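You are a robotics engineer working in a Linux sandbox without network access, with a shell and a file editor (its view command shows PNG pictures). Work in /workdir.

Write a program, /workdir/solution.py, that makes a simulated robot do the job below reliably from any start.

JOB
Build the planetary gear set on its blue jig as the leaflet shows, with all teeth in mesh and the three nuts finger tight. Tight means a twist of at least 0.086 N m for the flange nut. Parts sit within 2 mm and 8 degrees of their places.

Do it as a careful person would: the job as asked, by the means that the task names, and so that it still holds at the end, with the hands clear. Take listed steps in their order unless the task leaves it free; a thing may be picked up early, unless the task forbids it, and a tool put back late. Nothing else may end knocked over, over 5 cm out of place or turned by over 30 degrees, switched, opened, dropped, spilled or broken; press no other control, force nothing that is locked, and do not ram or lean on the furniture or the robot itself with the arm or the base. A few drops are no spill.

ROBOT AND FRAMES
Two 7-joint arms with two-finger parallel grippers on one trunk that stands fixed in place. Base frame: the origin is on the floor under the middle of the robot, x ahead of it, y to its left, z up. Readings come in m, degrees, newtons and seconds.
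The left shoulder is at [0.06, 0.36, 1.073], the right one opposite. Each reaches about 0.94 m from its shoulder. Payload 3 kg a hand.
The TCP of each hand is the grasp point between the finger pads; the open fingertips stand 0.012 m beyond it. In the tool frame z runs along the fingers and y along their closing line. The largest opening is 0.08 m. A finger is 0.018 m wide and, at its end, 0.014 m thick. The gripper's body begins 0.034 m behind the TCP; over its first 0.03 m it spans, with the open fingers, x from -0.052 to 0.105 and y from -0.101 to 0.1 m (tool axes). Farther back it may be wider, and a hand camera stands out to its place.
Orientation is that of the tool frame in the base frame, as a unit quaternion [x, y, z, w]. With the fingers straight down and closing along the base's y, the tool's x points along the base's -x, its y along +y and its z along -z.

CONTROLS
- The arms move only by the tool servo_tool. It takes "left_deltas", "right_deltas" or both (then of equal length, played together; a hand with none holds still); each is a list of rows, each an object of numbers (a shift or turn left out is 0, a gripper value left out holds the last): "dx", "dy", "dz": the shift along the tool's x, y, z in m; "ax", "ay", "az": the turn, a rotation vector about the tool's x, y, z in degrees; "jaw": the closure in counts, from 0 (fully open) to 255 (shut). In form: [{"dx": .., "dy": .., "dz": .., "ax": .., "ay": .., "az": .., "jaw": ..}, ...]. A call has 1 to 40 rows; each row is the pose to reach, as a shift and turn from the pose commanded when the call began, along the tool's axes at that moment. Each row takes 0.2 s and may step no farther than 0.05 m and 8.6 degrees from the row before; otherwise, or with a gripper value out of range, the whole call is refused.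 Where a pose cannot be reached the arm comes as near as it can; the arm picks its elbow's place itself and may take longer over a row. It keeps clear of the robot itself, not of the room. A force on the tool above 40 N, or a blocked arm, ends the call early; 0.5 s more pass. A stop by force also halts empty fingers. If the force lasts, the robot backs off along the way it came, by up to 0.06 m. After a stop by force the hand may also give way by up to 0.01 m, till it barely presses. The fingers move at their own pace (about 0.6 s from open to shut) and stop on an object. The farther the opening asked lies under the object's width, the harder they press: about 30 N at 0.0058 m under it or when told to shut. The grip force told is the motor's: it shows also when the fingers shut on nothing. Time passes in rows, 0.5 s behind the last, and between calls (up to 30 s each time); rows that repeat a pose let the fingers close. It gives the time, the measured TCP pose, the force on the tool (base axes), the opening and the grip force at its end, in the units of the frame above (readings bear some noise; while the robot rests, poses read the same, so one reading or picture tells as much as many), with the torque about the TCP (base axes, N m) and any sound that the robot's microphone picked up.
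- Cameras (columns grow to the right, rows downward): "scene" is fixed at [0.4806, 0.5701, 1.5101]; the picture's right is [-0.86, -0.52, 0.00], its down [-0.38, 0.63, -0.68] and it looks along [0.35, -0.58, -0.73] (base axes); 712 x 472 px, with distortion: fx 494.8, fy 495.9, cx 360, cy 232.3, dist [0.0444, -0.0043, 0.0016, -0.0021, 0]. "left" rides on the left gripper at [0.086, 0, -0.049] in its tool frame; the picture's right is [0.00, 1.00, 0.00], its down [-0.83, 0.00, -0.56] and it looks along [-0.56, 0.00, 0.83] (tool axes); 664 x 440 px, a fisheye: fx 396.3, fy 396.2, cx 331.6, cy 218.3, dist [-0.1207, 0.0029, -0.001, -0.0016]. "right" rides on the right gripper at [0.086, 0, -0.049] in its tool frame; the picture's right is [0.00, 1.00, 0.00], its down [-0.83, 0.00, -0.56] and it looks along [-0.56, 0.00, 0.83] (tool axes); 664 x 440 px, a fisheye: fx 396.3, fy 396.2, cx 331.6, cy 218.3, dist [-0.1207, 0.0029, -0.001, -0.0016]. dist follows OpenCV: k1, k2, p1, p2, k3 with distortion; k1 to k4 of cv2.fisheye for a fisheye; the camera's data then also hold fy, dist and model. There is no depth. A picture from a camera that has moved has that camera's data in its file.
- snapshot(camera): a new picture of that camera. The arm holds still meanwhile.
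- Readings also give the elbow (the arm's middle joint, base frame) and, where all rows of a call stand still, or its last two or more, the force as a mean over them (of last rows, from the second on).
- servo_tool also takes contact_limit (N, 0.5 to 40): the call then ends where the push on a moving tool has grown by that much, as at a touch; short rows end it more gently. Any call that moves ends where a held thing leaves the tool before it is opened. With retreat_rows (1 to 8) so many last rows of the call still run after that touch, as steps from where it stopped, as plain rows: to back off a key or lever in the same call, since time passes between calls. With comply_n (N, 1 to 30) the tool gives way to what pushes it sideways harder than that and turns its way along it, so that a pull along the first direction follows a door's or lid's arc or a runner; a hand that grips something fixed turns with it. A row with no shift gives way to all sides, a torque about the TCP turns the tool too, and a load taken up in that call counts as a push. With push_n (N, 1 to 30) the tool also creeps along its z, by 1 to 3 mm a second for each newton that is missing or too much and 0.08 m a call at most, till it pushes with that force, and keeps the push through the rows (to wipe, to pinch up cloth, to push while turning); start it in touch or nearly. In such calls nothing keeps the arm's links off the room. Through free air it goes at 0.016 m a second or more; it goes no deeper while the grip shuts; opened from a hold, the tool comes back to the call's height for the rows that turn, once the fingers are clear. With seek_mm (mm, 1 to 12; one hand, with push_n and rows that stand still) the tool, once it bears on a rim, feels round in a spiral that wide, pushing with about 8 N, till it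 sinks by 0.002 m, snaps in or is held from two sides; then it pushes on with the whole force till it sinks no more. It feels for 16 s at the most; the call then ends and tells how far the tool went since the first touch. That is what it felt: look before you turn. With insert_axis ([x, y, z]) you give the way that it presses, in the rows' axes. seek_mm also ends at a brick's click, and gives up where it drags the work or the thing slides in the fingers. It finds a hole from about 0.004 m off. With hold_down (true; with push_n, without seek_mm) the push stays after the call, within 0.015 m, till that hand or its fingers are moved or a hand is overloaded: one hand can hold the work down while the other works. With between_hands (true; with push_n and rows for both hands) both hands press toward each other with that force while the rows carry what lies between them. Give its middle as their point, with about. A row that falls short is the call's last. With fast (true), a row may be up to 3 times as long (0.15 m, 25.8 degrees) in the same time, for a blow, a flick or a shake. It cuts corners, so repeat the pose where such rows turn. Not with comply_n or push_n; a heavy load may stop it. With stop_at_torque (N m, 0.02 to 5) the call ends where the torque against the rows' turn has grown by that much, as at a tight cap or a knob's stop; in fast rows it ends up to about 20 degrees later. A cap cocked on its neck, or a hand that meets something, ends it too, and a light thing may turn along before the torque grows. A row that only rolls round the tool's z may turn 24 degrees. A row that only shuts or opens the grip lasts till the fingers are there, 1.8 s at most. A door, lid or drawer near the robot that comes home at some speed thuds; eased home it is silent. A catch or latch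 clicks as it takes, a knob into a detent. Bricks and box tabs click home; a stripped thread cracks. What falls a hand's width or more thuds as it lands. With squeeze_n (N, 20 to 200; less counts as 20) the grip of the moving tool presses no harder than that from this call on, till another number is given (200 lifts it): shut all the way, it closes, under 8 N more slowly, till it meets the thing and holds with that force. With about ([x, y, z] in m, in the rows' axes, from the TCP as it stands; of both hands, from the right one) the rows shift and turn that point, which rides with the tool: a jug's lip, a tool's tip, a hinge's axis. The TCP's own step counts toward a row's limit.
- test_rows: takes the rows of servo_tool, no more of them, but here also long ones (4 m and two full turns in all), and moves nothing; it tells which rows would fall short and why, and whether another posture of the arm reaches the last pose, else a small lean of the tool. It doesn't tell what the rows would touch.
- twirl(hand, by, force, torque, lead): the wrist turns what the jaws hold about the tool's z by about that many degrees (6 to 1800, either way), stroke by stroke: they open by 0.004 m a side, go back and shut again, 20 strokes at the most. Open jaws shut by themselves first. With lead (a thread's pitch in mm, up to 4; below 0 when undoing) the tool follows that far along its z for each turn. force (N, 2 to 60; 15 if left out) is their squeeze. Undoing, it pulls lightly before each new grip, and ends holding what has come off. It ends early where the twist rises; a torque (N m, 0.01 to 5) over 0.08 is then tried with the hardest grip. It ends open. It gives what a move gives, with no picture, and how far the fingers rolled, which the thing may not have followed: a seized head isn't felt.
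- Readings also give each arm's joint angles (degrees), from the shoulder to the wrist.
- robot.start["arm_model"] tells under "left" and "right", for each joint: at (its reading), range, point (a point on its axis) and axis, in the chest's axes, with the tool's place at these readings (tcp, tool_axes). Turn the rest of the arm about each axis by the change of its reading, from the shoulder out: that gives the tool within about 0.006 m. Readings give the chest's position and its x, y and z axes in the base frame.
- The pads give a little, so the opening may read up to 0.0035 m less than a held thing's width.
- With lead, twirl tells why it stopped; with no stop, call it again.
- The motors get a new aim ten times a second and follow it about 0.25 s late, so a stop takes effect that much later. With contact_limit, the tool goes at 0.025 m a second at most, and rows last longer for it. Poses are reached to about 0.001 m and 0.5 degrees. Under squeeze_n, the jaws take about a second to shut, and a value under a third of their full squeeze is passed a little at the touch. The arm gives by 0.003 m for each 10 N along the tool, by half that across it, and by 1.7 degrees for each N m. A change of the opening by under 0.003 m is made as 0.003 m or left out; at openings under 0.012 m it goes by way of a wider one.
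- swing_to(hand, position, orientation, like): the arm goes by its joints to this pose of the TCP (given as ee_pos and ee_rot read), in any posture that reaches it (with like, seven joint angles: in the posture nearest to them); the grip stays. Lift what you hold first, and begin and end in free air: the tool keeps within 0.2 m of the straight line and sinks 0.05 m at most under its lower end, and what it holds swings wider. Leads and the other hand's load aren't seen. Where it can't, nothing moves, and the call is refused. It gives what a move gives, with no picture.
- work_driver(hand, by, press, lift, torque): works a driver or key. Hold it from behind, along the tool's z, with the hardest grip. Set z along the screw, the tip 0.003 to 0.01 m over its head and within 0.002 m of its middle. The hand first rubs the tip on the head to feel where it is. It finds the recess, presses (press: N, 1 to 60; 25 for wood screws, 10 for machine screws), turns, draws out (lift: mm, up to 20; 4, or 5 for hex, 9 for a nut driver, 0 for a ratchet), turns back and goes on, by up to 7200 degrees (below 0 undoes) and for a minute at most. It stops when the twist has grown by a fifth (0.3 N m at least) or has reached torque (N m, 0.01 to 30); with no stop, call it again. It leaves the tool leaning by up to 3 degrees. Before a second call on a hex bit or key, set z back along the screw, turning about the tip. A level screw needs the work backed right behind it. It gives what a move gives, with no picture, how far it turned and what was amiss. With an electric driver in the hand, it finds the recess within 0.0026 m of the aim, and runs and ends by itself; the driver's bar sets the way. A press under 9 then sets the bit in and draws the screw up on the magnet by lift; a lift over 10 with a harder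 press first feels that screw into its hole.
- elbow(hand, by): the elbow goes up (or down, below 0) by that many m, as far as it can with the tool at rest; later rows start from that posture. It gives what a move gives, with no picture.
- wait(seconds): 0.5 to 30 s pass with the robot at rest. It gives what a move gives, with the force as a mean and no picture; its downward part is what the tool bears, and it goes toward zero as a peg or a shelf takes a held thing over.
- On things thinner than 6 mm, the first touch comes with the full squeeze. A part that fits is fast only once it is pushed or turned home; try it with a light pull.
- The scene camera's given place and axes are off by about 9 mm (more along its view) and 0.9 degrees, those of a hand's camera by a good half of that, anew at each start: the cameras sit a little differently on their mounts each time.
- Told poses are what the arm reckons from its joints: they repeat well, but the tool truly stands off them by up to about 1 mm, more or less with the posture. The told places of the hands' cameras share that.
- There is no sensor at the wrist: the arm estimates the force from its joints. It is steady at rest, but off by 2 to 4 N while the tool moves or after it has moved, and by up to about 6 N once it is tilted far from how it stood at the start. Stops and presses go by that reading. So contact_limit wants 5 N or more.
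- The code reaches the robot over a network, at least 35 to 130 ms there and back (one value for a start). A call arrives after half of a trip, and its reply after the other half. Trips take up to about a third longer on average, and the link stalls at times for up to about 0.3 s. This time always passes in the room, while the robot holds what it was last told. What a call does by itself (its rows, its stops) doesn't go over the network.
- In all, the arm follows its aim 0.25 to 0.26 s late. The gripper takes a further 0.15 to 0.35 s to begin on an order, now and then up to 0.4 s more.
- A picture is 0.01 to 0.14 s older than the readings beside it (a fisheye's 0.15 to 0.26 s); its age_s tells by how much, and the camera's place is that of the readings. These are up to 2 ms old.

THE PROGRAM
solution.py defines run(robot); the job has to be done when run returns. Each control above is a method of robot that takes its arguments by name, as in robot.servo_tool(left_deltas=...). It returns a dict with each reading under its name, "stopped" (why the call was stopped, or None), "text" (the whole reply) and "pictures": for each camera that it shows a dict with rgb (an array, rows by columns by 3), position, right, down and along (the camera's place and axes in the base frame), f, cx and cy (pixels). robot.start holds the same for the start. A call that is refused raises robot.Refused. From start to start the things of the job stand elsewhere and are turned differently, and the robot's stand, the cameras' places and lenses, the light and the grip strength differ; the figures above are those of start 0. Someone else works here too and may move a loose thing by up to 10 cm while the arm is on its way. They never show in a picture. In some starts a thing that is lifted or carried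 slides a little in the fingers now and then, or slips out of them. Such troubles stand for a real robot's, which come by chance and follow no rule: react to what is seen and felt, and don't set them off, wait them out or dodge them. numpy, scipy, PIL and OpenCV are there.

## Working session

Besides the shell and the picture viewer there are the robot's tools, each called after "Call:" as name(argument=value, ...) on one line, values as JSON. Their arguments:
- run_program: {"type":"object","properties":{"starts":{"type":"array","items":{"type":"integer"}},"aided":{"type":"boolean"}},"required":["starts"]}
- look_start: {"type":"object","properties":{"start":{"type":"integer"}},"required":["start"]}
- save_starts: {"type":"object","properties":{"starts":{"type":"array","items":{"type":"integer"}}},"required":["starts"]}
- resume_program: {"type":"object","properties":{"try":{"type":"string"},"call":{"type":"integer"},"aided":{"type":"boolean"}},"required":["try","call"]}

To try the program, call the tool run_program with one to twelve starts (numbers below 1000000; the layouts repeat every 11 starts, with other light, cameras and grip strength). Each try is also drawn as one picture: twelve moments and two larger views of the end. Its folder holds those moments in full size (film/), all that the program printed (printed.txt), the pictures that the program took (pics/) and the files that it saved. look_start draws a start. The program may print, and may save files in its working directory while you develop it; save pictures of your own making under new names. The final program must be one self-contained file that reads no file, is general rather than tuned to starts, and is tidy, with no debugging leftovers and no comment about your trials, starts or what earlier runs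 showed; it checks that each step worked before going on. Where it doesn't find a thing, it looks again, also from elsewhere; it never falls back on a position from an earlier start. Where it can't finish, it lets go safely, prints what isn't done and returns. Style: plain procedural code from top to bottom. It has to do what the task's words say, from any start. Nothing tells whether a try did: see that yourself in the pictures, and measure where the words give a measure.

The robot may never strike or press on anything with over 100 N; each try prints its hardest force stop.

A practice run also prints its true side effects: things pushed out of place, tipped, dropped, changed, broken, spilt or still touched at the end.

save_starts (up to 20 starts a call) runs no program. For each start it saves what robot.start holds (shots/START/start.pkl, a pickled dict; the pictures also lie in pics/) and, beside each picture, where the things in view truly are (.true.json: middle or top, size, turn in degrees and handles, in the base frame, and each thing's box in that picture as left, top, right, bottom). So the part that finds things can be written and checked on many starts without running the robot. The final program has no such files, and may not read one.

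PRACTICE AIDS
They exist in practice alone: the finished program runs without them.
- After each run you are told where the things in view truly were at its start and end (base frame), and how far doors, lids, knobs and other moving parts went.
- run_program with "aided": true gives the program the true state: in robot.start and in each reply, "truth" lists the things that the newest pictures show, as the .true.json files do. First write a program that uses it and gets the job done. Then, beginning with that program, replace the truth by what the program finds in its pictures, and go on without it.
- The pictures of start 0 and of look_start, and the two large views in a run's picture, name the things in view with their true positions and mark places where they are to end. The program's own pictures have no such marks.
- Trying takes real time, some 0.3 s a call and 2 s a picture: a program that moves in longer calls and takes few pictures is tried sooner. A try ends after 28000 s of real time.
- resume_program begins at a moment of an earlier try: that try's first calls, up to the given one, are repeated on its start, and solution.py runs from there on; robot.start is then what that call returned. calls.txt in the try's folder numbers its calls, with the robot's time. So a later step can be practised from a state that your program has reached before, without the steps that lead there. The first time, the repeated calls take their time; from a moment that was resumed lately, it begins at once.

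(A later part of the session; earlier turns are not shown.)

View /workdir/tmp/a.png

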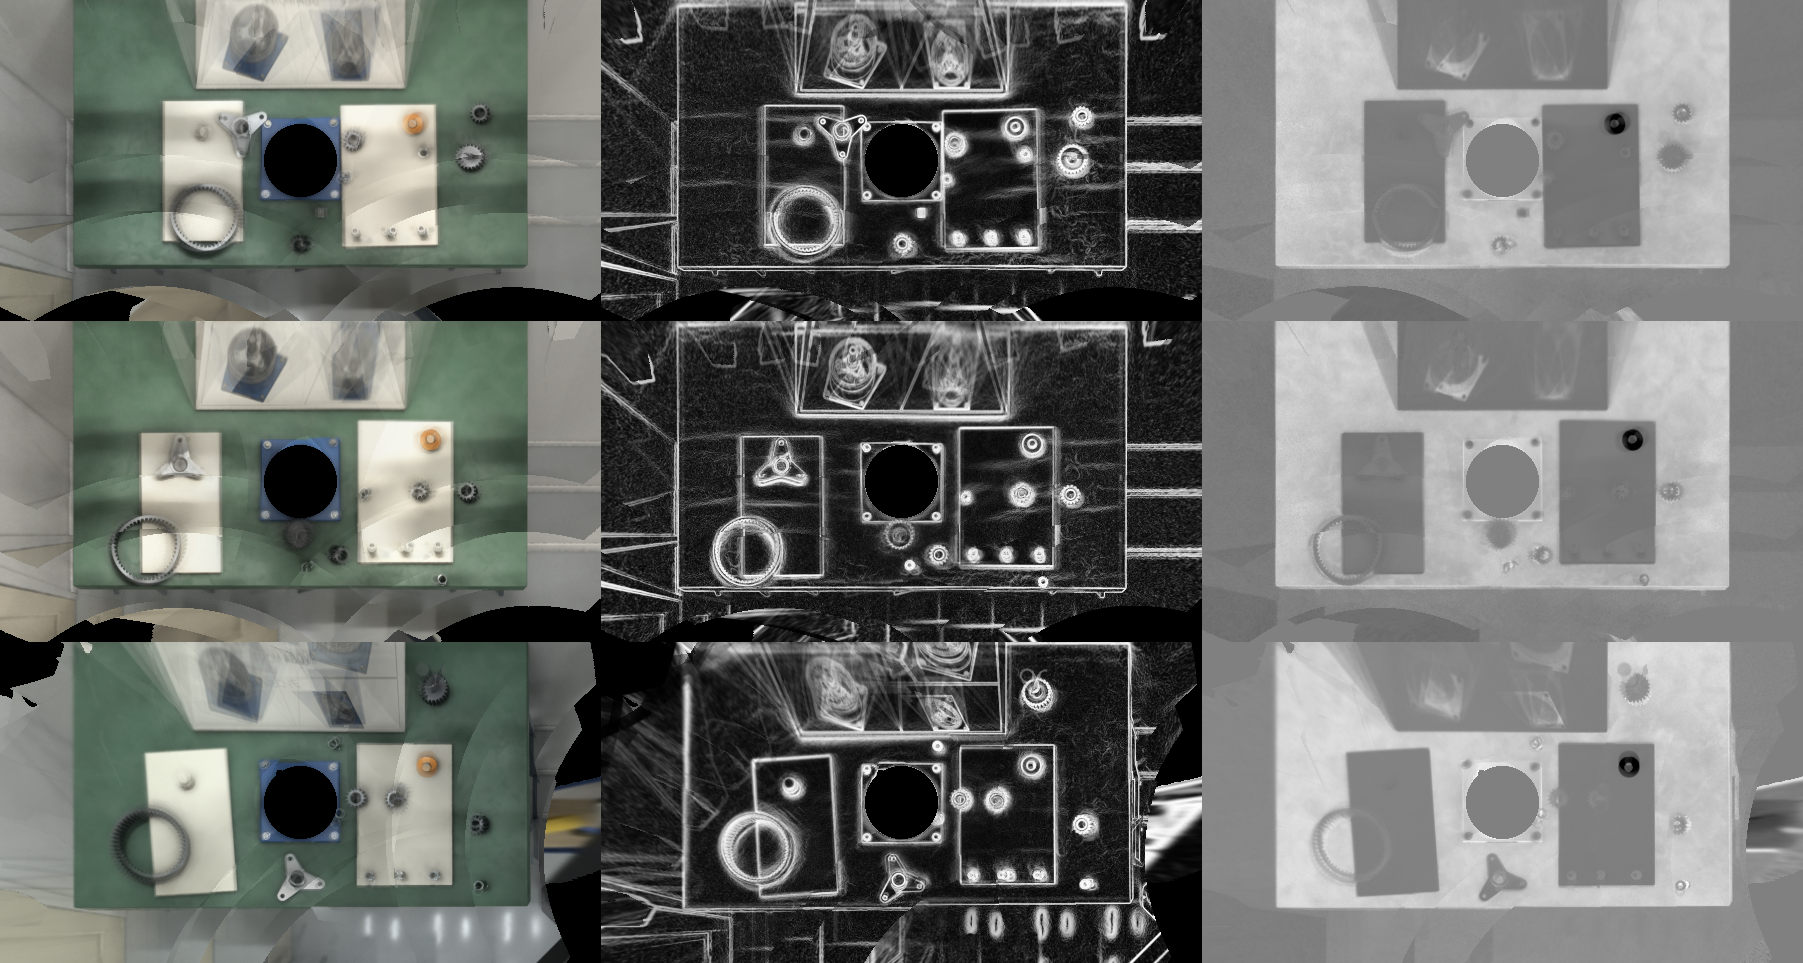

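```bash
cd /workdir; ls; wc -l src/*.py dev/*.py
```

```text
dev
pics
runs
shots
solution.py
src
start0
tmp
  117 src/10_base.py
  144 src/20_motion.py
  106 src/30_camera.py
   81 src/40_models.py
  139 src/50_match.py
   49 src/55_calib.py
   27 dev/base0.py
   28 dev/cam.py
   18 dev/collect.py
   43 dev/data.py
   15 dev/hook.py
   59 dev/m0.py
   14 dev/mont.py
  840 total
```

```bash
cd /workdir; cat src/10_base.py src/20_motion.py src/30_camera.py
```

```text
"""Build the planetary gear set on its jig, in the order of the leaflet.

Lengths are in metres and angles in degrees. Poses are 4 x 4 matrices in the base
frame. A part's frame lies in the middle of its underside, with z along its axis.
The jig's frame lies in the middle of the plane that the gears rest on.
"""
from functools import lru_cache
from types import SimpleNamespace

import cv2
import numpy as np
from scipy import ndimage
from scipy.optimize import least_squares
from scipy.spatial.transform import Rotation

MM = 0.001
UP = np.array([0.0, 0.0, 1.0])
HANDS = ("left", "right")
SIDE = {"left": 1, "right": -1}
SHOULDER = {hand: np.array([0.06, 0.36 * SIDE[hand], 1.073]) for hand in HANDS}
FULL_GAP = 0.08
FINGERTIP = 12.3 * MM

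# The jig; heights count from the plane that the gears rest on.
TABLE = -40 * MM
PIN_CIRCLE = 43.875 * MM
PIN_TOP = 37 * MM
PIN_SHOULDER = 18.5 * MM
POST_TOP = 13 * MM
BOARD_THICKNESS = 8 * MM

world = SimpleNamespace()


class Setback(Exception):
    """A step did not work out."""


# ---------------------------------------------------------------- geometry

def turn(vector):
    return Rotation.from_rotvec(vector, degrees=True).as_matrix()


def turn_vector(rotation):
    return Rotation.from_matrix(rotation).as_rotvec(degrees=True)


def spin(angle):
    return turn([0, 0, angle])


def heading(vector):
    return np.degrees(np.arctan2(vector[..., 1], vector[..., 0]))


def wrap(angle, period=360):
    return (angle + period / 2) % period - period / 2


def norm(vectors):
    return np.linalg.norm(vectors, axis=-1)


def unit(vectors):
    return vectors / (norm(vectors)[..., None] + 1e-12)


def swing(start, end):
    """The shortest turn from one direction to another, as a rotation vector."""
    axis = np.cross(start, end)
    return unit(axis) * np.degrees(np.arctan2(norm(axis), np.sum(start * end, -1)))[..., None]


def frame(position=(0, 0, 0), rotation=np.eye(3)):
    pose = np.eye(4)
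    pose[:3, :3], pose[:3, 3] = rotation, position
    return pose


def inverse(pose):
    return np.linalg.inv(pose)


def transform(pose, points):
    return np.asarray(points) @ pose[:3, :3].T + pose[:3, 3]


def shifted(pose, offset):
    return frame(offset) @ pose


def raised(pose, height):
    return shifted(pose, UP * height)


def nudged(pose, step):
    """The pose after a shift (mm) and a turn, both along its own axes."""
    return pose @ frame(np.asarray(step[:3]) * MM, turn(step[3:]))


def lean(pose):
    """How far a part is from upright."""
    return norm(swing(UP, pose[:3, 2]))


def pointing_down(yaw, tilt=0.0):
    """A tool orientation: fingers down, then tilted about their closing line."""
    return spin(yaw) @ turn([0, tilt + 180, 0])


def circle(radius, height=0.0, count=48, middle=(0, 0)):
    angles = np.linspace(0, 2 * np.pi, count, endpoint=False)
    return np.c_[middle[0] + radius * np.cos(angles), middle[1] + radius * np.sin(angles),
                 np.full(count, height)]


# ---------------------------------------------------------------- moving

def call(control, **arguments):
    """Use a control of the robot and keep its readings."""
    try:
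        reply = getattr(world.robot, control)(**arguments)
    except world.robot.Refused as refusal:
        raise Setback(f"{control} was refused: {refusal}")
    world.readings.update(reply)
    return reply


def tool(hand):
    rotation = Rotation.from_quat(world.readings[hand + "_ee_rot"]).as_matrix()
    return frame(world.readings[hand + "_ee_pos"], rotation)


def finger_gap(hand):
    return world.readings[hand + "_finger_gap"]


def jaw_counts(gap):
    return float(np.clip(255 * (1 - gap / FULL_GAP), 0, 255))


def outward(hand, point):
    """The heading from an arm's shoulder to a point."""
    return heading(point - SHOULDER[hand])


def nearer_hand(point):
    return min(HANDS, key=lambda hand: norm(point - SHOULDER[hand]))


def wrist_roll(hand, poses):
    """Split tool orientations into the roll from the wrist's mid range and a lean."""
    leaning = swing(-UP, poses[..., :3, 2])
    level = turn(-leaning) @ poses[..., :3, :3]
    middle = outward(hand, poses[..., :3, 3]) - 45 * SIDE[hand]
    return wrap(heading(-level[..., 0]) - middle), leaning


def spare_reach(hand, poses):
    """How much farther the arm could stretch at these tool poses; below 0 it can't get there."""
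    upper_arm, forearm, wrist_offset, hand_length = 0.3266, 0.3928, 0.088, 0.207
    axis = poses[..., :3, 2]
    flange = poses[..., :3, 3] - hand_length * axis - SHOULDER[hand]
    across = flange - np.sum(flange * axis, -1)[..., None] * axis
    wrist = flange - wrist_offset * unit(across)
    length = norm(wrist)
    corner = np.arccos(np.clip((forearm ** 2 + length ** 2 - upper_arm ** 2) / (2 * forearm * length), -1, 1))
    forearm_slope = np.degrees(corner - np.arcsin(wrist[..., 2] / length)) + 12
    tilt = np.degrees(np.arctan2(np.sum(axis[..., :2] * unit(wrist[..., :2]), -1), -axis[..., 2]))
    within_limits = (90 - forearm_slope - tilt > -26) & (abs(wrist_roll(hand, poses)[0]) < 158)
    return np.where(within_limits & (length > 0.3), 0.714 - length, -1.0)


def servo(hand, poses, gap=None, **options):
    """Play tool poses as the rows of one call."""
    back = inverse(tool(hand))
    rows = []
    for pose in poses:
        delta = back @ pose
        values = np.r_[delta[:3, 3], turn_vector(delta[:3, :3])]
        rows.append(dict(zip(("dx", "dy", "dz", "ax", "ay", "az"), values.tolist())))
        if gap is not None:
            rows[-1]["jaw"] = jaw_counts(gap)
    return call("servo_tool", **{hand + "_deltas": rows}, **options)


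def straight_path(hand, start, end, step=0.04):
    """Poses along a straight line, with the wrist rolling the way its joint allows."""
    (roll0, lean0), (roll1, lean1) = wrist_roll(hand, start), wrist_roll(hand, end)
    yaw0 = roll0 + outward(hand, start[:3, 3]) - 45 * SIDE[hand]
    yaw1 = roll1 + outward(hand, end[:3, 3]) - 45 * SIDE[hand]
    way = end[:3, 3] - start[:3, 3]
    count = int(np.ceil(max(norm(way) / step, np.hypot(yaw1 - yaw0, norm(lean1 - lean0)) / 7, 1)))
    return [frame(start[:3, 3] + way * t,
                  turn(lean0 + (lean1 - lean0) * t) @ pointing_down(yaw0 + (yaw1 - yaw0) * t))
            for t in np.arange(1, count + 1) / count]


def move(hand, pose, gap=None, step=0.04, rest=0):
    """Go straight to a pose through free air, then stand still for `rest` rows."""
    path = straight_path(hand, tool(hand), pose, step)
    for first in range(0, len(path), 22):
        rows = path[first:first + 22] + [pose] * rest * (first + 22 >= len(path))
        reply = servo(hand, rows, gap)
        error = inverse(rows[-1]) @ tool(hand)
        if norm(error[:3, 3]) > 8 * MM or norm(turn_vector(error[:3, :3])) > 4:
            raise Setback(f"the {hand} hand was held up: {reply['stopped'] or 'out of reach'}")


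def settle(hand, pose, tolerance=0.3 * MM, tries=5):
    """Work off the small error that joint friction leaves after a move."""
    for _ in range(tries):
        now = tool(hand)
        offset = pose[:3, 3] - now[:3, 3]
        twist = turn_vector(pose[:3, :3] @ now[:3, :3].T)
        if norm(offset * [1, 1, 0.5]) < tolerance and norm(twist) < 0.6:
            return
        servo(hand, [frame(now[:3, 3] + 0.7 * offset, turn(0.7 * twist) @ now[:3, :3])] * 2)


def feel(hand, offset, limit=6, step=1.0 * MM):
    """Shift the tool slowly and tell whether it touched something on the way."""
    count = int(np.clip(np.ceil(norm(offset) / step), 1, 38))
    start = tool(hand)
    rows = [shifted(start, offset * (index + 1) / count) for index in range(count)]
    return bool(servo(hand, rows, contact_limit=limit)["stopped"])


def set_gap(hand, gap):
    servo(hand, [tool(hand)] * 2, gap)


def travel_height():
    return world.jig[2, 3] + 0.11


def rise(hand):
    """Go straight up until the hand is above everything on the table."""
    missing = travel_height() - tool(hand)[2, 3]
    if missing > 5 * MM:
        move(hand, raised(tool(hand), missing), step=0.025)


def park(hand):
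    """Take an arm back to its own side."""
    pose = frame([0.45, 0.42 * SIDE[hand], travel_height() + 0.12], pointing_down(0))
    if norm(tool(hand)[:3, 3] - pose[:3, 3]) > 0.02:
        rise(hand)
        move(hand, pose)


def travel(hand, pose, gap=None, rest=2):
    """Go to a pose over the top of the things on the table, with the other arm out of the way."""
    park(HANDS[1 - HANDS.index(hand)])
    rise(hand)
    if pose[2, 3] < travel_height() - 5 * MM:
        move(hand, raised(pose, travel_height() - pose[2, 3]), gap)
    move(hand, pose, gap, rest=rest)


# ---------------------------------------------------------------- pictures

def make_view(name, picture):
    """A picture with its camera's data and, for a hand camera, the state of that hand."""
    left, _, right = np.linalg.svd(np.c_[picture["right"], picture["down"], picture["along"]])
    rgb = picture["rgb"].astype(np.float32)
    view = SimpleNamespace(name=name, lens=picture, told=frame(picture["position"], left @ right),
                           colour=cv2.GaussianBlur(rgb, (0, 0), 1.0), tool=None, gap=None)
    if name in HANDS:
        view.tool, view.gap = tool(name), finger_gap(name)
    return view


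def look(name):
    return make_view(name, call("snapshot", camera=name)["pictures"][name])


def camera(view):
    return view.told @ world.mount[view.name]


def project(view, points):
    """Pixels (column, row) of points given in the base frame."""
    local = transform(inverse(camera(view)), points)
    x, y, z = local[..., 0], local[..., 1], local[..., 2]
    lens, k = view.lens, view.lens["dist"]
    if lens["model"] == "fisheye":
        radius = np.hypot(x, y) + 1e-12
        angle = np.minimum(np.arctan2(radius, z), 1.45)
        square = angle ** 2
        scale = angle * (1 + square * (k[0] + square * (k[1] + square * (k[2] + square * k[3])))) / radius
        u, v = x * scale, y * scale
    else:
        x, y = np.clip([x, y] / np.maximum(z, 1e-3), -1.5, 1.5)
        square = x ** 2 + y ** 2
        scale = 1 + square * (k[0] + square * (k[1] + square * k[4]))
        u = x * scale + 2 * k[2] * x * y + k[3] * (square + 2 * x * x)
        v = y * scale + 2 * k[3] * x * y + k[2] * (square + 2 * y * y)
    return np.stack([lens["cx"] + lens["f"] * u, lens["cy"] + lens["fy"] * v], -1)


def sample(image, pixels):
    """Image values at a 2D array of pixels; 0 outside the image."""
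    return cv2.remap(image, pixels.astype(np.float32), None, cv2.INTER_LINEAR)


def warmth(colour):
    """Above 0 for bronze, below 0 for blue."""
    return (colour[..., 0] - colour[..., 2]) / (colour.sum(-1) + 30)


def level_grid(pose, half_x, half_y, cell):
    x, y = np.meshgrid(np.arange(-half_x, half_x + cell / 2, cell),
                       np.arange(-half_y, half_y + cell / 2, cell), indexing="ij")
    return transform(pose, np.stack([x, y, np.zeros_like(x)], -1))


def ring_mean(image, inner, outer, cell):
    """The mean of an image over a ring round each of its cells."""
    count = int(outer / cell)
    radius = np.hypot(*np.mgrid[-count:count + 1, -count:count + 1]) * cell
    kernel = ((radius >= inner) & (radius <= outer)).astype(np.float32)
    return cv2.filter2D(image.astype(np.float32), -1, kernel / kernel.sum(), borderType=cv2.BORDER_CONSTANT)


def viewpoint(hand, target, height, roll=0.0, slant=34.0):
    """A tool pose, `height` over a target, whose camera sees the target at `slant` from the vertical.

    With no roll the camera looks away from the shoulder. Out of reach, the pose is drawn back.
    """
    yaw = outward(hand, target) + roll
    ahead = 0.086 - (height + 0.049) * np.tan(np.radians(slant))
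    pose = frame(target + UP * height + spin(yaw)[:, 0] * ahead, pointing_down(yaw))
    for _ in range(60):
        if spare_reach(hand, pose) > 4 * MM or norm((pose[:3, 3] - SHOULDER[hand])[:2]) < 0.6:
            break
        pose = shifted(pose, -5 * MM * spin(yaw - roll)[:, 0])
    return pose


def spot_jig(views, around, half_size, heights, cell):
    """The middle of the likeliest blue ring with a dark inside, and how well it matches."""
    best = (-1.0, None)
    for height in heights:
        grid = level_grid(frame([around[0], around[1], height]), half_size, half_size, cell)
        score = 0
        for view in views:
            colour = sample(view.colour, project(view, grid))
            blue = warmth(colour) < -0.08
            score = score + ring_mean(blue, 0.061, 0.072, cell) - ring_mean(blue, 0, 0.056, cell)
            score = score - ring_mean(blue, 0.13, 0.14, cell)
        index = np.unravel_index(score.argmax(), score.shape)
        best = max(best, (score[index], grid[index]), key=lambda entry: entry[0])
    return best


def pin_heading(views, middle):
    """The heading of one of the pins, from the bronze washers round their feet."""
    score = np.zeros(120)
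    rings = middle + circle(PIN_CIRCLE, count=360)[:, None] + circle(9.5 * MM, count=16)
    for view in views:
        bronze = warmth(sample(view.colour, project(view, rings))) > 0.18
        score += bronze.mean(1).reshape(3, 120).sum(0)
    return float(ndimage.gaussian_filter1d(score, 4, mode="wrap").argmax())
```

```bash
cd /workdir; cat src/40_models.py src/50_match.py src/55_calib.py
```

```text
# ---------------------------------------------------------------- shapes (in mm)

def disc(radius, middle=(0, 0), corners=64):
    return circle(radius, 0, corners, middle)[:, :2]


def repeated(outline, times):
    """A closed outline made of one piece that is repeated round the axis."""
    return np.vstack([np.asarray(outline) @ spin(360 * k / times)[:2, :2].T for k in range(times)])


def toothed(teeth, flank):
    """A gear's outline from (radius, half width) pairs that run from a tooth's foot to its tip."""
    return repeated([(x, -y) for x, y in flank] + list(flank[::-1]), teeth)


def layers(kind):
    """A thing as a stack of (outline, holes, bottom, top)."""
    pins = disc(PIN_CIRCLE / MM, corners=3)
    arm = [(11, -19)] + [pins[0] + spin(angle)[:2, 0] * 10 for angle in np.linspace(-75, 75, 11)]
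    return {
        "washer": [(disc(19), [disc(8.3)], 0, 2)],
        "bearing": [(disc(8.3), [disc(6.2)], 0, 18)],
        "planet": [(toothed(15, [(14.4, 1.2), (17, 1.1), (19, 0.3)]), [disc(9.1)], 0, 18)],
        "sun": [(toothed(24, [(24.5, 1.3), (27, 1.1), (29.2, 0.3)]), [], 0, 18),
                (disc(12), [], 18, 35.5), (disc(10.5), [], 35.5, 58)],
        "ring": [(disc(72), [toothed(54, [(63.6, 1.9), (58.7, 0.4)])], 0, 18)],
        "plate": [(repeated(arm, 3), [disc(12.5)] + [disc(4.4, pin) for pin in pins], 0, 5),
                  (disc(17), [disc(12.5)], 5, 17)],
        "nut": [(disc(8.5), [], 0, 1.5), (disc(7.4, corners=6), [], 1.5, 8.5), (disc(6.1), [disc(4)], 8.5, 11)],
    }[kind]


def along_outline(outline, height, spacing):
    """Evenly spaced points on a closed outline, each with its direction, as rows of six."""
    closed = np.vstack([outline, outline[:1]])
    sides = np.diff(closed, axis=0)
    run_length = np.r_[0, np.cumsum(norm(sides))]
    stations = np.arange(spacing / 2, run_length[-1], spacing)
    side = np.searchsorted(run_length, stations) - 1
    direction = unit(sides[side])
    points = closed[side] + direction * (stations - run_length[side])[:, None]
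    return np.c_[points * MM, np.full(len(side), height * MM), direction, np.zeros(len(side))]


@lru_cache(None)
def edges(kind):
    """The sharp edges of a thing."""
    if kind == "jig":
        washers = [along_outline(disc(12, pin), 0, 1.5) for pin in disc(PIN_CIRCLE / MM, corners=3)]
        return np.vstack(washers + [along_outline(disc(60.75), 0, 3)])
    spacing = {"ring": 2.3, "plate": 2.0, "sun": 1.7}.get(kind, 1.2)
    return np.vstack([along_outline(line, height, spacing)
                      for outline, holes, bottom, top in layers(kind)
                      for line in [outline] + holes for height in (bottom, top)
                      if height == top or line is outline])


@lru_cache(None)
def solid(kind):
    """A thing as half-millimetre cells [z, y, x], with its axis in the middle."""
    cells = np.zeros((120, 301, 301), bool)
    for outline, holes, bottom, top in layers(kind):
        section = np.zeros(cells.shape[1:], np.uint8)
        cv2.fillPoly(section, [np.round(line * 2 + 150).astype(np.int32) for line in [outline] + holes], 1)
        cells[int(2 * bottom) + 1:int(2 * top)] |= cv2.erode(section, np.ones((3, 3))) > 0
    return cells


def hand_boxes(gap):
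    """The hand as boxes (low corner, high corner) in the tool's frame, the fingers first."""
    half = gap / 2 / MM
    finger = np.array([[(-9, half, -9), (9, half + 14, FINGERTIP / MM)],
                       [(-10, half + 2, -20), (10, half + 20, -9)],
                       [(-11, half + 2, -36), (11, half + 27, -20)]])
    body = [[(-18, -101, -48), (18, 101, -34)], [(-32, -104, -110), (32, 104, -48)],
            [(-52, -22, -90), (-28, 22, -37)], [(70, -15, -85), (108, 15, -43)],
            [(-55, -55, -260), (55, 55, -110)]]
    return np.concatenate([finger, np.sort(finger * [1, -1, 1], axis=1), body]) * MM


# ---------------------------------------------------------------- matching shapes to pictures

def open_area(view):
    """1 where a hand camera sees past the fingers and the dark corners of its lens."""
    if not hasattr(view, "open"):
        area = np.zeros(view.colour.shape[:2], np.uint8)
        cv2.circle(area, (int(view.lens["cx"]), int(view.lens["cy"])), int(0.52 * area.shape[1]), 1, -1)
        area[:3], area[-3:], area[:, :3], area[:, -3:] = 0, 0, 0, 0
        for box in hand_boxes(view.gap)[:6]:
            corners = np.stack(np.meshgrid(*box.T), -1).reshape(-1, 3)
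            pixels = project(view, transform(view.tool, corners))
            cv2.fillConvexPoly(area, cv2.convexHull(np.round(pixels).astype(np.int32)), 0)
        view.open = area
    return view.open


def edge_field(view):
    """The direction of the edge at each pixel as a doubled angle, fading out where there is only grain."""
    if not hasattr(view, "field"):
        down, right = np.gradient(view.colour, axis=(0, 1))
        energy = (right ** 2 + down ** 2).sum(-1)
        doubled = np.dstack([(right ** 2 - down ** 2).sum(-1), 2 * (right * down).sum(-1)])
        view.strength = energy / (energy + 6 * np.median(energy))
        level = 0.5 * (energy + cv2.GaussianBlur(energy, (0, 0), 2.5)) + 6 * np.median(energy)
        view.field = doubled / level[..., None]
    return view.field


def behind_jig(points, eye):
    """Which points the jig's drum hides from an eye."""
    back = inverse(world.jig)
    points, eye = transform(back, points), transform(back, eye)
    crossing = points + (eye - points) * (-points[..., 2] / (eye[2] - points[..., 2]))[..., None]
    return (points[..., 2] < -4 * MM) & (np.minimum(norm(crossing[..., :2]), norm(points[..., :2])) < 0.073)


def flanks(kind, eye):
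    """Lines along a round part's side: its two outlines and, on needles and splines, the stripes between."""
    if kind not in ("bearing", "sun"):
        return np.zeros((0, 6))
    radius, bottom, top = (8.5, 1, 17) if kind == "bearing" else (11, 20, 57)
    return np.array([np.r_[spin(heading(eye) + angle)[:, 0] * radius * MM + UP * height * MM, UP]
                     for angle in (-87, 87) for height in np.arange(bottom, top, 1.2)])


def visible_edges(kind, pose, view):
    """The edges of a thing at this pose that a view can show."""
    eye = transform(inverse(pose), camera(view)[:3, 3])
    lines = np.vstack([edges(kind), flanks(kind, eye)])
    if kind != "jig":
        rays = lines[:, None, :3] + unit(eye - lines[:, :3])[:, None] * np.geomspace(1, 45, 14)[:, None] * MM
        x, y, z = np.clip(np.round(rays / MM * 2 + [150, 150, 0]), 0, [300, 300, 119]).astype(int).T
        lines = lines[~solid(kind)[z, y, x].any(0)]
    points = transform(pose, lines[:, :3])
    seen = sample(open_area(view), project(view, points)[None])[0] > 0
    return lines[seen & ((kind == "jig") | ~behind_jig(points, camera(view)[:3, 3]))]


def edge_pixels(view, pose, lines):
    """Where edges lie in a picture, and their normals there."""
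    pixels = project(view, transform(pose, lines[:, :3]))
    tangent = unit(project(view, transform(pose, lines[:, :3] + 0.1 * MM * lines[:, 3:])) - pixels)
    return pixels, tangent[:, ::-1] * [1, -1]


def agreement(kind, pose, views, offsets=np.zeros((1, 3))):
    """How well the pictures' edges run along those of a thing (0 to about 1), for each shift of its pose."""
    total, count = np.zeros(len(offsets)), 0
    for view in views:
        lines = visible_edges(kind, pose, view)
        if len(lines):
            pixels, normal = edge_pixels(view, pose, lines)
            moved = project(view, transform(pose, lines[:, :3]) + MM * np.eye(3)[:, None])
            places = pixels + np.tensordot(offsets / MM, moved - pixels, 1)
            doubled = np.c_[normal[:, 0] ** 2 - normal[:, 1] ** 2, 2 * normal[:, 0] * normal[:, 1]]
            total += sample(edge_field(view), places).reshape(len(offsets), -1) @ doubled.ravel()
            count += len(lines)
    return total / max(count, 0.3 * len(edges(kind)))


def offset_grid(half_size, step):
    return level_grid(np.eye(4), half_size, half_size, step).reshape(-1, 3)


def search(kind, poses, views, offsets, keep=1):
    """The best few of these poses, each at its best shift."""
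    found = []
    for pose in poses:
        scores = agreement(kind, pose, views, offsets)
        found.append((scores.max(), shifted(pose, offsets[scores.argmax()])))
    return sorted(found, key=lambda entry: -entry[0])[:keep]


def nearest_edges(view, pixels, normal, span, by_hue):
    """How far along each normal the picture's edge lies, and how clear it is."""
    steps = np.arange(-span - 0.5, span + 0.51, 0.25)
    places = pixels[:, None] + steps[:, None] * normal[:, None]
    colour = cv2.remap(view.colour, places.astype(np.float32), None, cv2.INTER_CUBIC)
    change = colour[:, 4:] - colour[:, :-4]
    slope = abs(change[..., 0] - change[..., 2]) if by_hue else norm(change)
    doubled = np.c_[normal[:, 0] ** 2 - normal[:, 1] ** 2, 2 * normal[:, 0] * normal[:, 1]]
    aligned = np.clip((sample(edge_field(view), places[:, 2:-2]) * doubled[:, None]).sum(-1), 0, 1)
    peaks = slope >= ndimage.maximum_filter1d(slope, 7, axis=1)
    peaks[:, [0, -1]] = False
    merit = peaks * np.sqrt(slope) * aligned * (1 - 0.5 * (steps[2:-2] / span) ** 2)
    rows, best = np.arange(len(pixels)), merit.argmax(1)
    return steps[2:-2][best], (aligned * peaks)[rows, best]


def fit(kind, pose, views, spread, prior=None, spans=(4, 3, 2, 2)):
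    """Pull a pose onto the pictures' edges.

    `spread` says how far it is expected to lie from `prior`, in mm and degrees along its own axes.
    """
    prior = pose if prior is None else prior
    for span in spans:
        rows, errors, weights = [np.zeros((0, 6))], [[]], [[]]
        for view in views:
            lines = visible_edges(kind, pose, view)
            if len(lines):
                pixels, normal = edge_pixels(view, pose, lines)
                error, weight = nearest_edges(view, pixels, normal, span, kind in ("jig", "washer"))
                moved = [project(view, transform(nudged(pose, step), lines[:, :3])) for step in 0.1 * np.eye(6)]
                rows.append(((moved - pixels) * normal).sum(-1).T / 0.1)
                errors.append(error)
                weights.append(weight)
        rows, errors, weights = np.vstack(rows), np.concatenate(errors), np.concatenate(weights)
        back = inverse(pose) @ prior
        pull = np.r_[back[:3, 3] / MM, turn_vector(back[:3, :3])]
        stiffness = 2.0 / np.square(spread)
        step = np.zeros(6)
        for scale in (span, span / 2, span / 3, span / 3):
            trust = weights / (1 + ((errors - rows @ step) / scale) ** 2) ** 2
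            step = np.linalg.solve(rows.T @ (rows * trust[:, None]) + np.diag(stiffness),
                                   rows.T @ (trust * errors) + stiffness * pull)
        pose = nudged(pose, step)
    return agreement(kind, pose, views)[0], pose


# ---------------------------------------------------------------- the jig and the cameras

def jig_in_view(view):
    """The jig's pose as a single picture shows it, and how well that matches."""
    middles, pixels = circle(PIN_CIRCLE, count=3), []
    for middle in middles:
        grid = level_grid(world.jig @ frame(middle), 0.04, 0.04, 0.5 * MM)
        bronze = warmth(sample(view.colour, project(view, grid))) > 0.15
        score = ring_mean(bronze, 7 * MM, 12 * MM, 0.5 * MM) - ring_mean(bronze, 12.5 * MM, 16 * MM, 0.5 * MM)
        pixels.append(project(view, grid.reshape(-1, 3)[score.argmax()]))

    def misfit(step):
        seen = project(view, transform(nudged(world.jig, step), middles))
        return np.r_[(seen - pixels).ravel(), step / [10, 10, 10, 1, 1, 2]]

    rough = nudged(world.jig, least_squares(misfit, np.zeros(6), loss="soft_l1").x)
    return fit("jig", rough, [view], [9, 9, 9, 2, 2, 2], spans=(8, 5, 3, 2, 2))


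def calibrate(views, height_spread):
    """Find the jig's pose and how the hand cameras really sit on their mounts."""
    sightings = []
    for view in views:
        score, pose = jig_in_view(view)
        if score > 0.55:
            sightings.append((view, inverse(camera(view)) @ pose))
    if any(sum(view.name == hand for view, _ in sightings) < 3 for hand in {view.name for view in views}):
        raise Setback("the jig does not show clearly")

    def unpack(values):
        jig = nudged(world.jig, np.r_[values[:3], 0, 0, values[3]])
        return jig, {"left": nudged(np.eye(4), values[4:10]), "right": nudged(np.eye(4), values[10:])}

    def misfit(values):
        jig, mount = unpack(values)
        errors = [values / np.r_[50, 50, height_spread / MM, 10, ([4] * 3 + [0.5] * 3) * 2]]
        for view, seen in sightings:
            error = inverse(jig) @ view.told @ mount[view.name] @ seen
            errors += [error[:3, 3] / (0.3 * MM), turn_vector(error[:3, :3]) / 0.2]
        return np.concatenate(errors)

    solution = least_squares(misfit, np.zeros(16), loss="soft_l1", f_scale=2)
    world.jig, mount = unpack(solution.x)
    world.mount.update(mount)
    for view in views:
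        del view.open
    return solution
```

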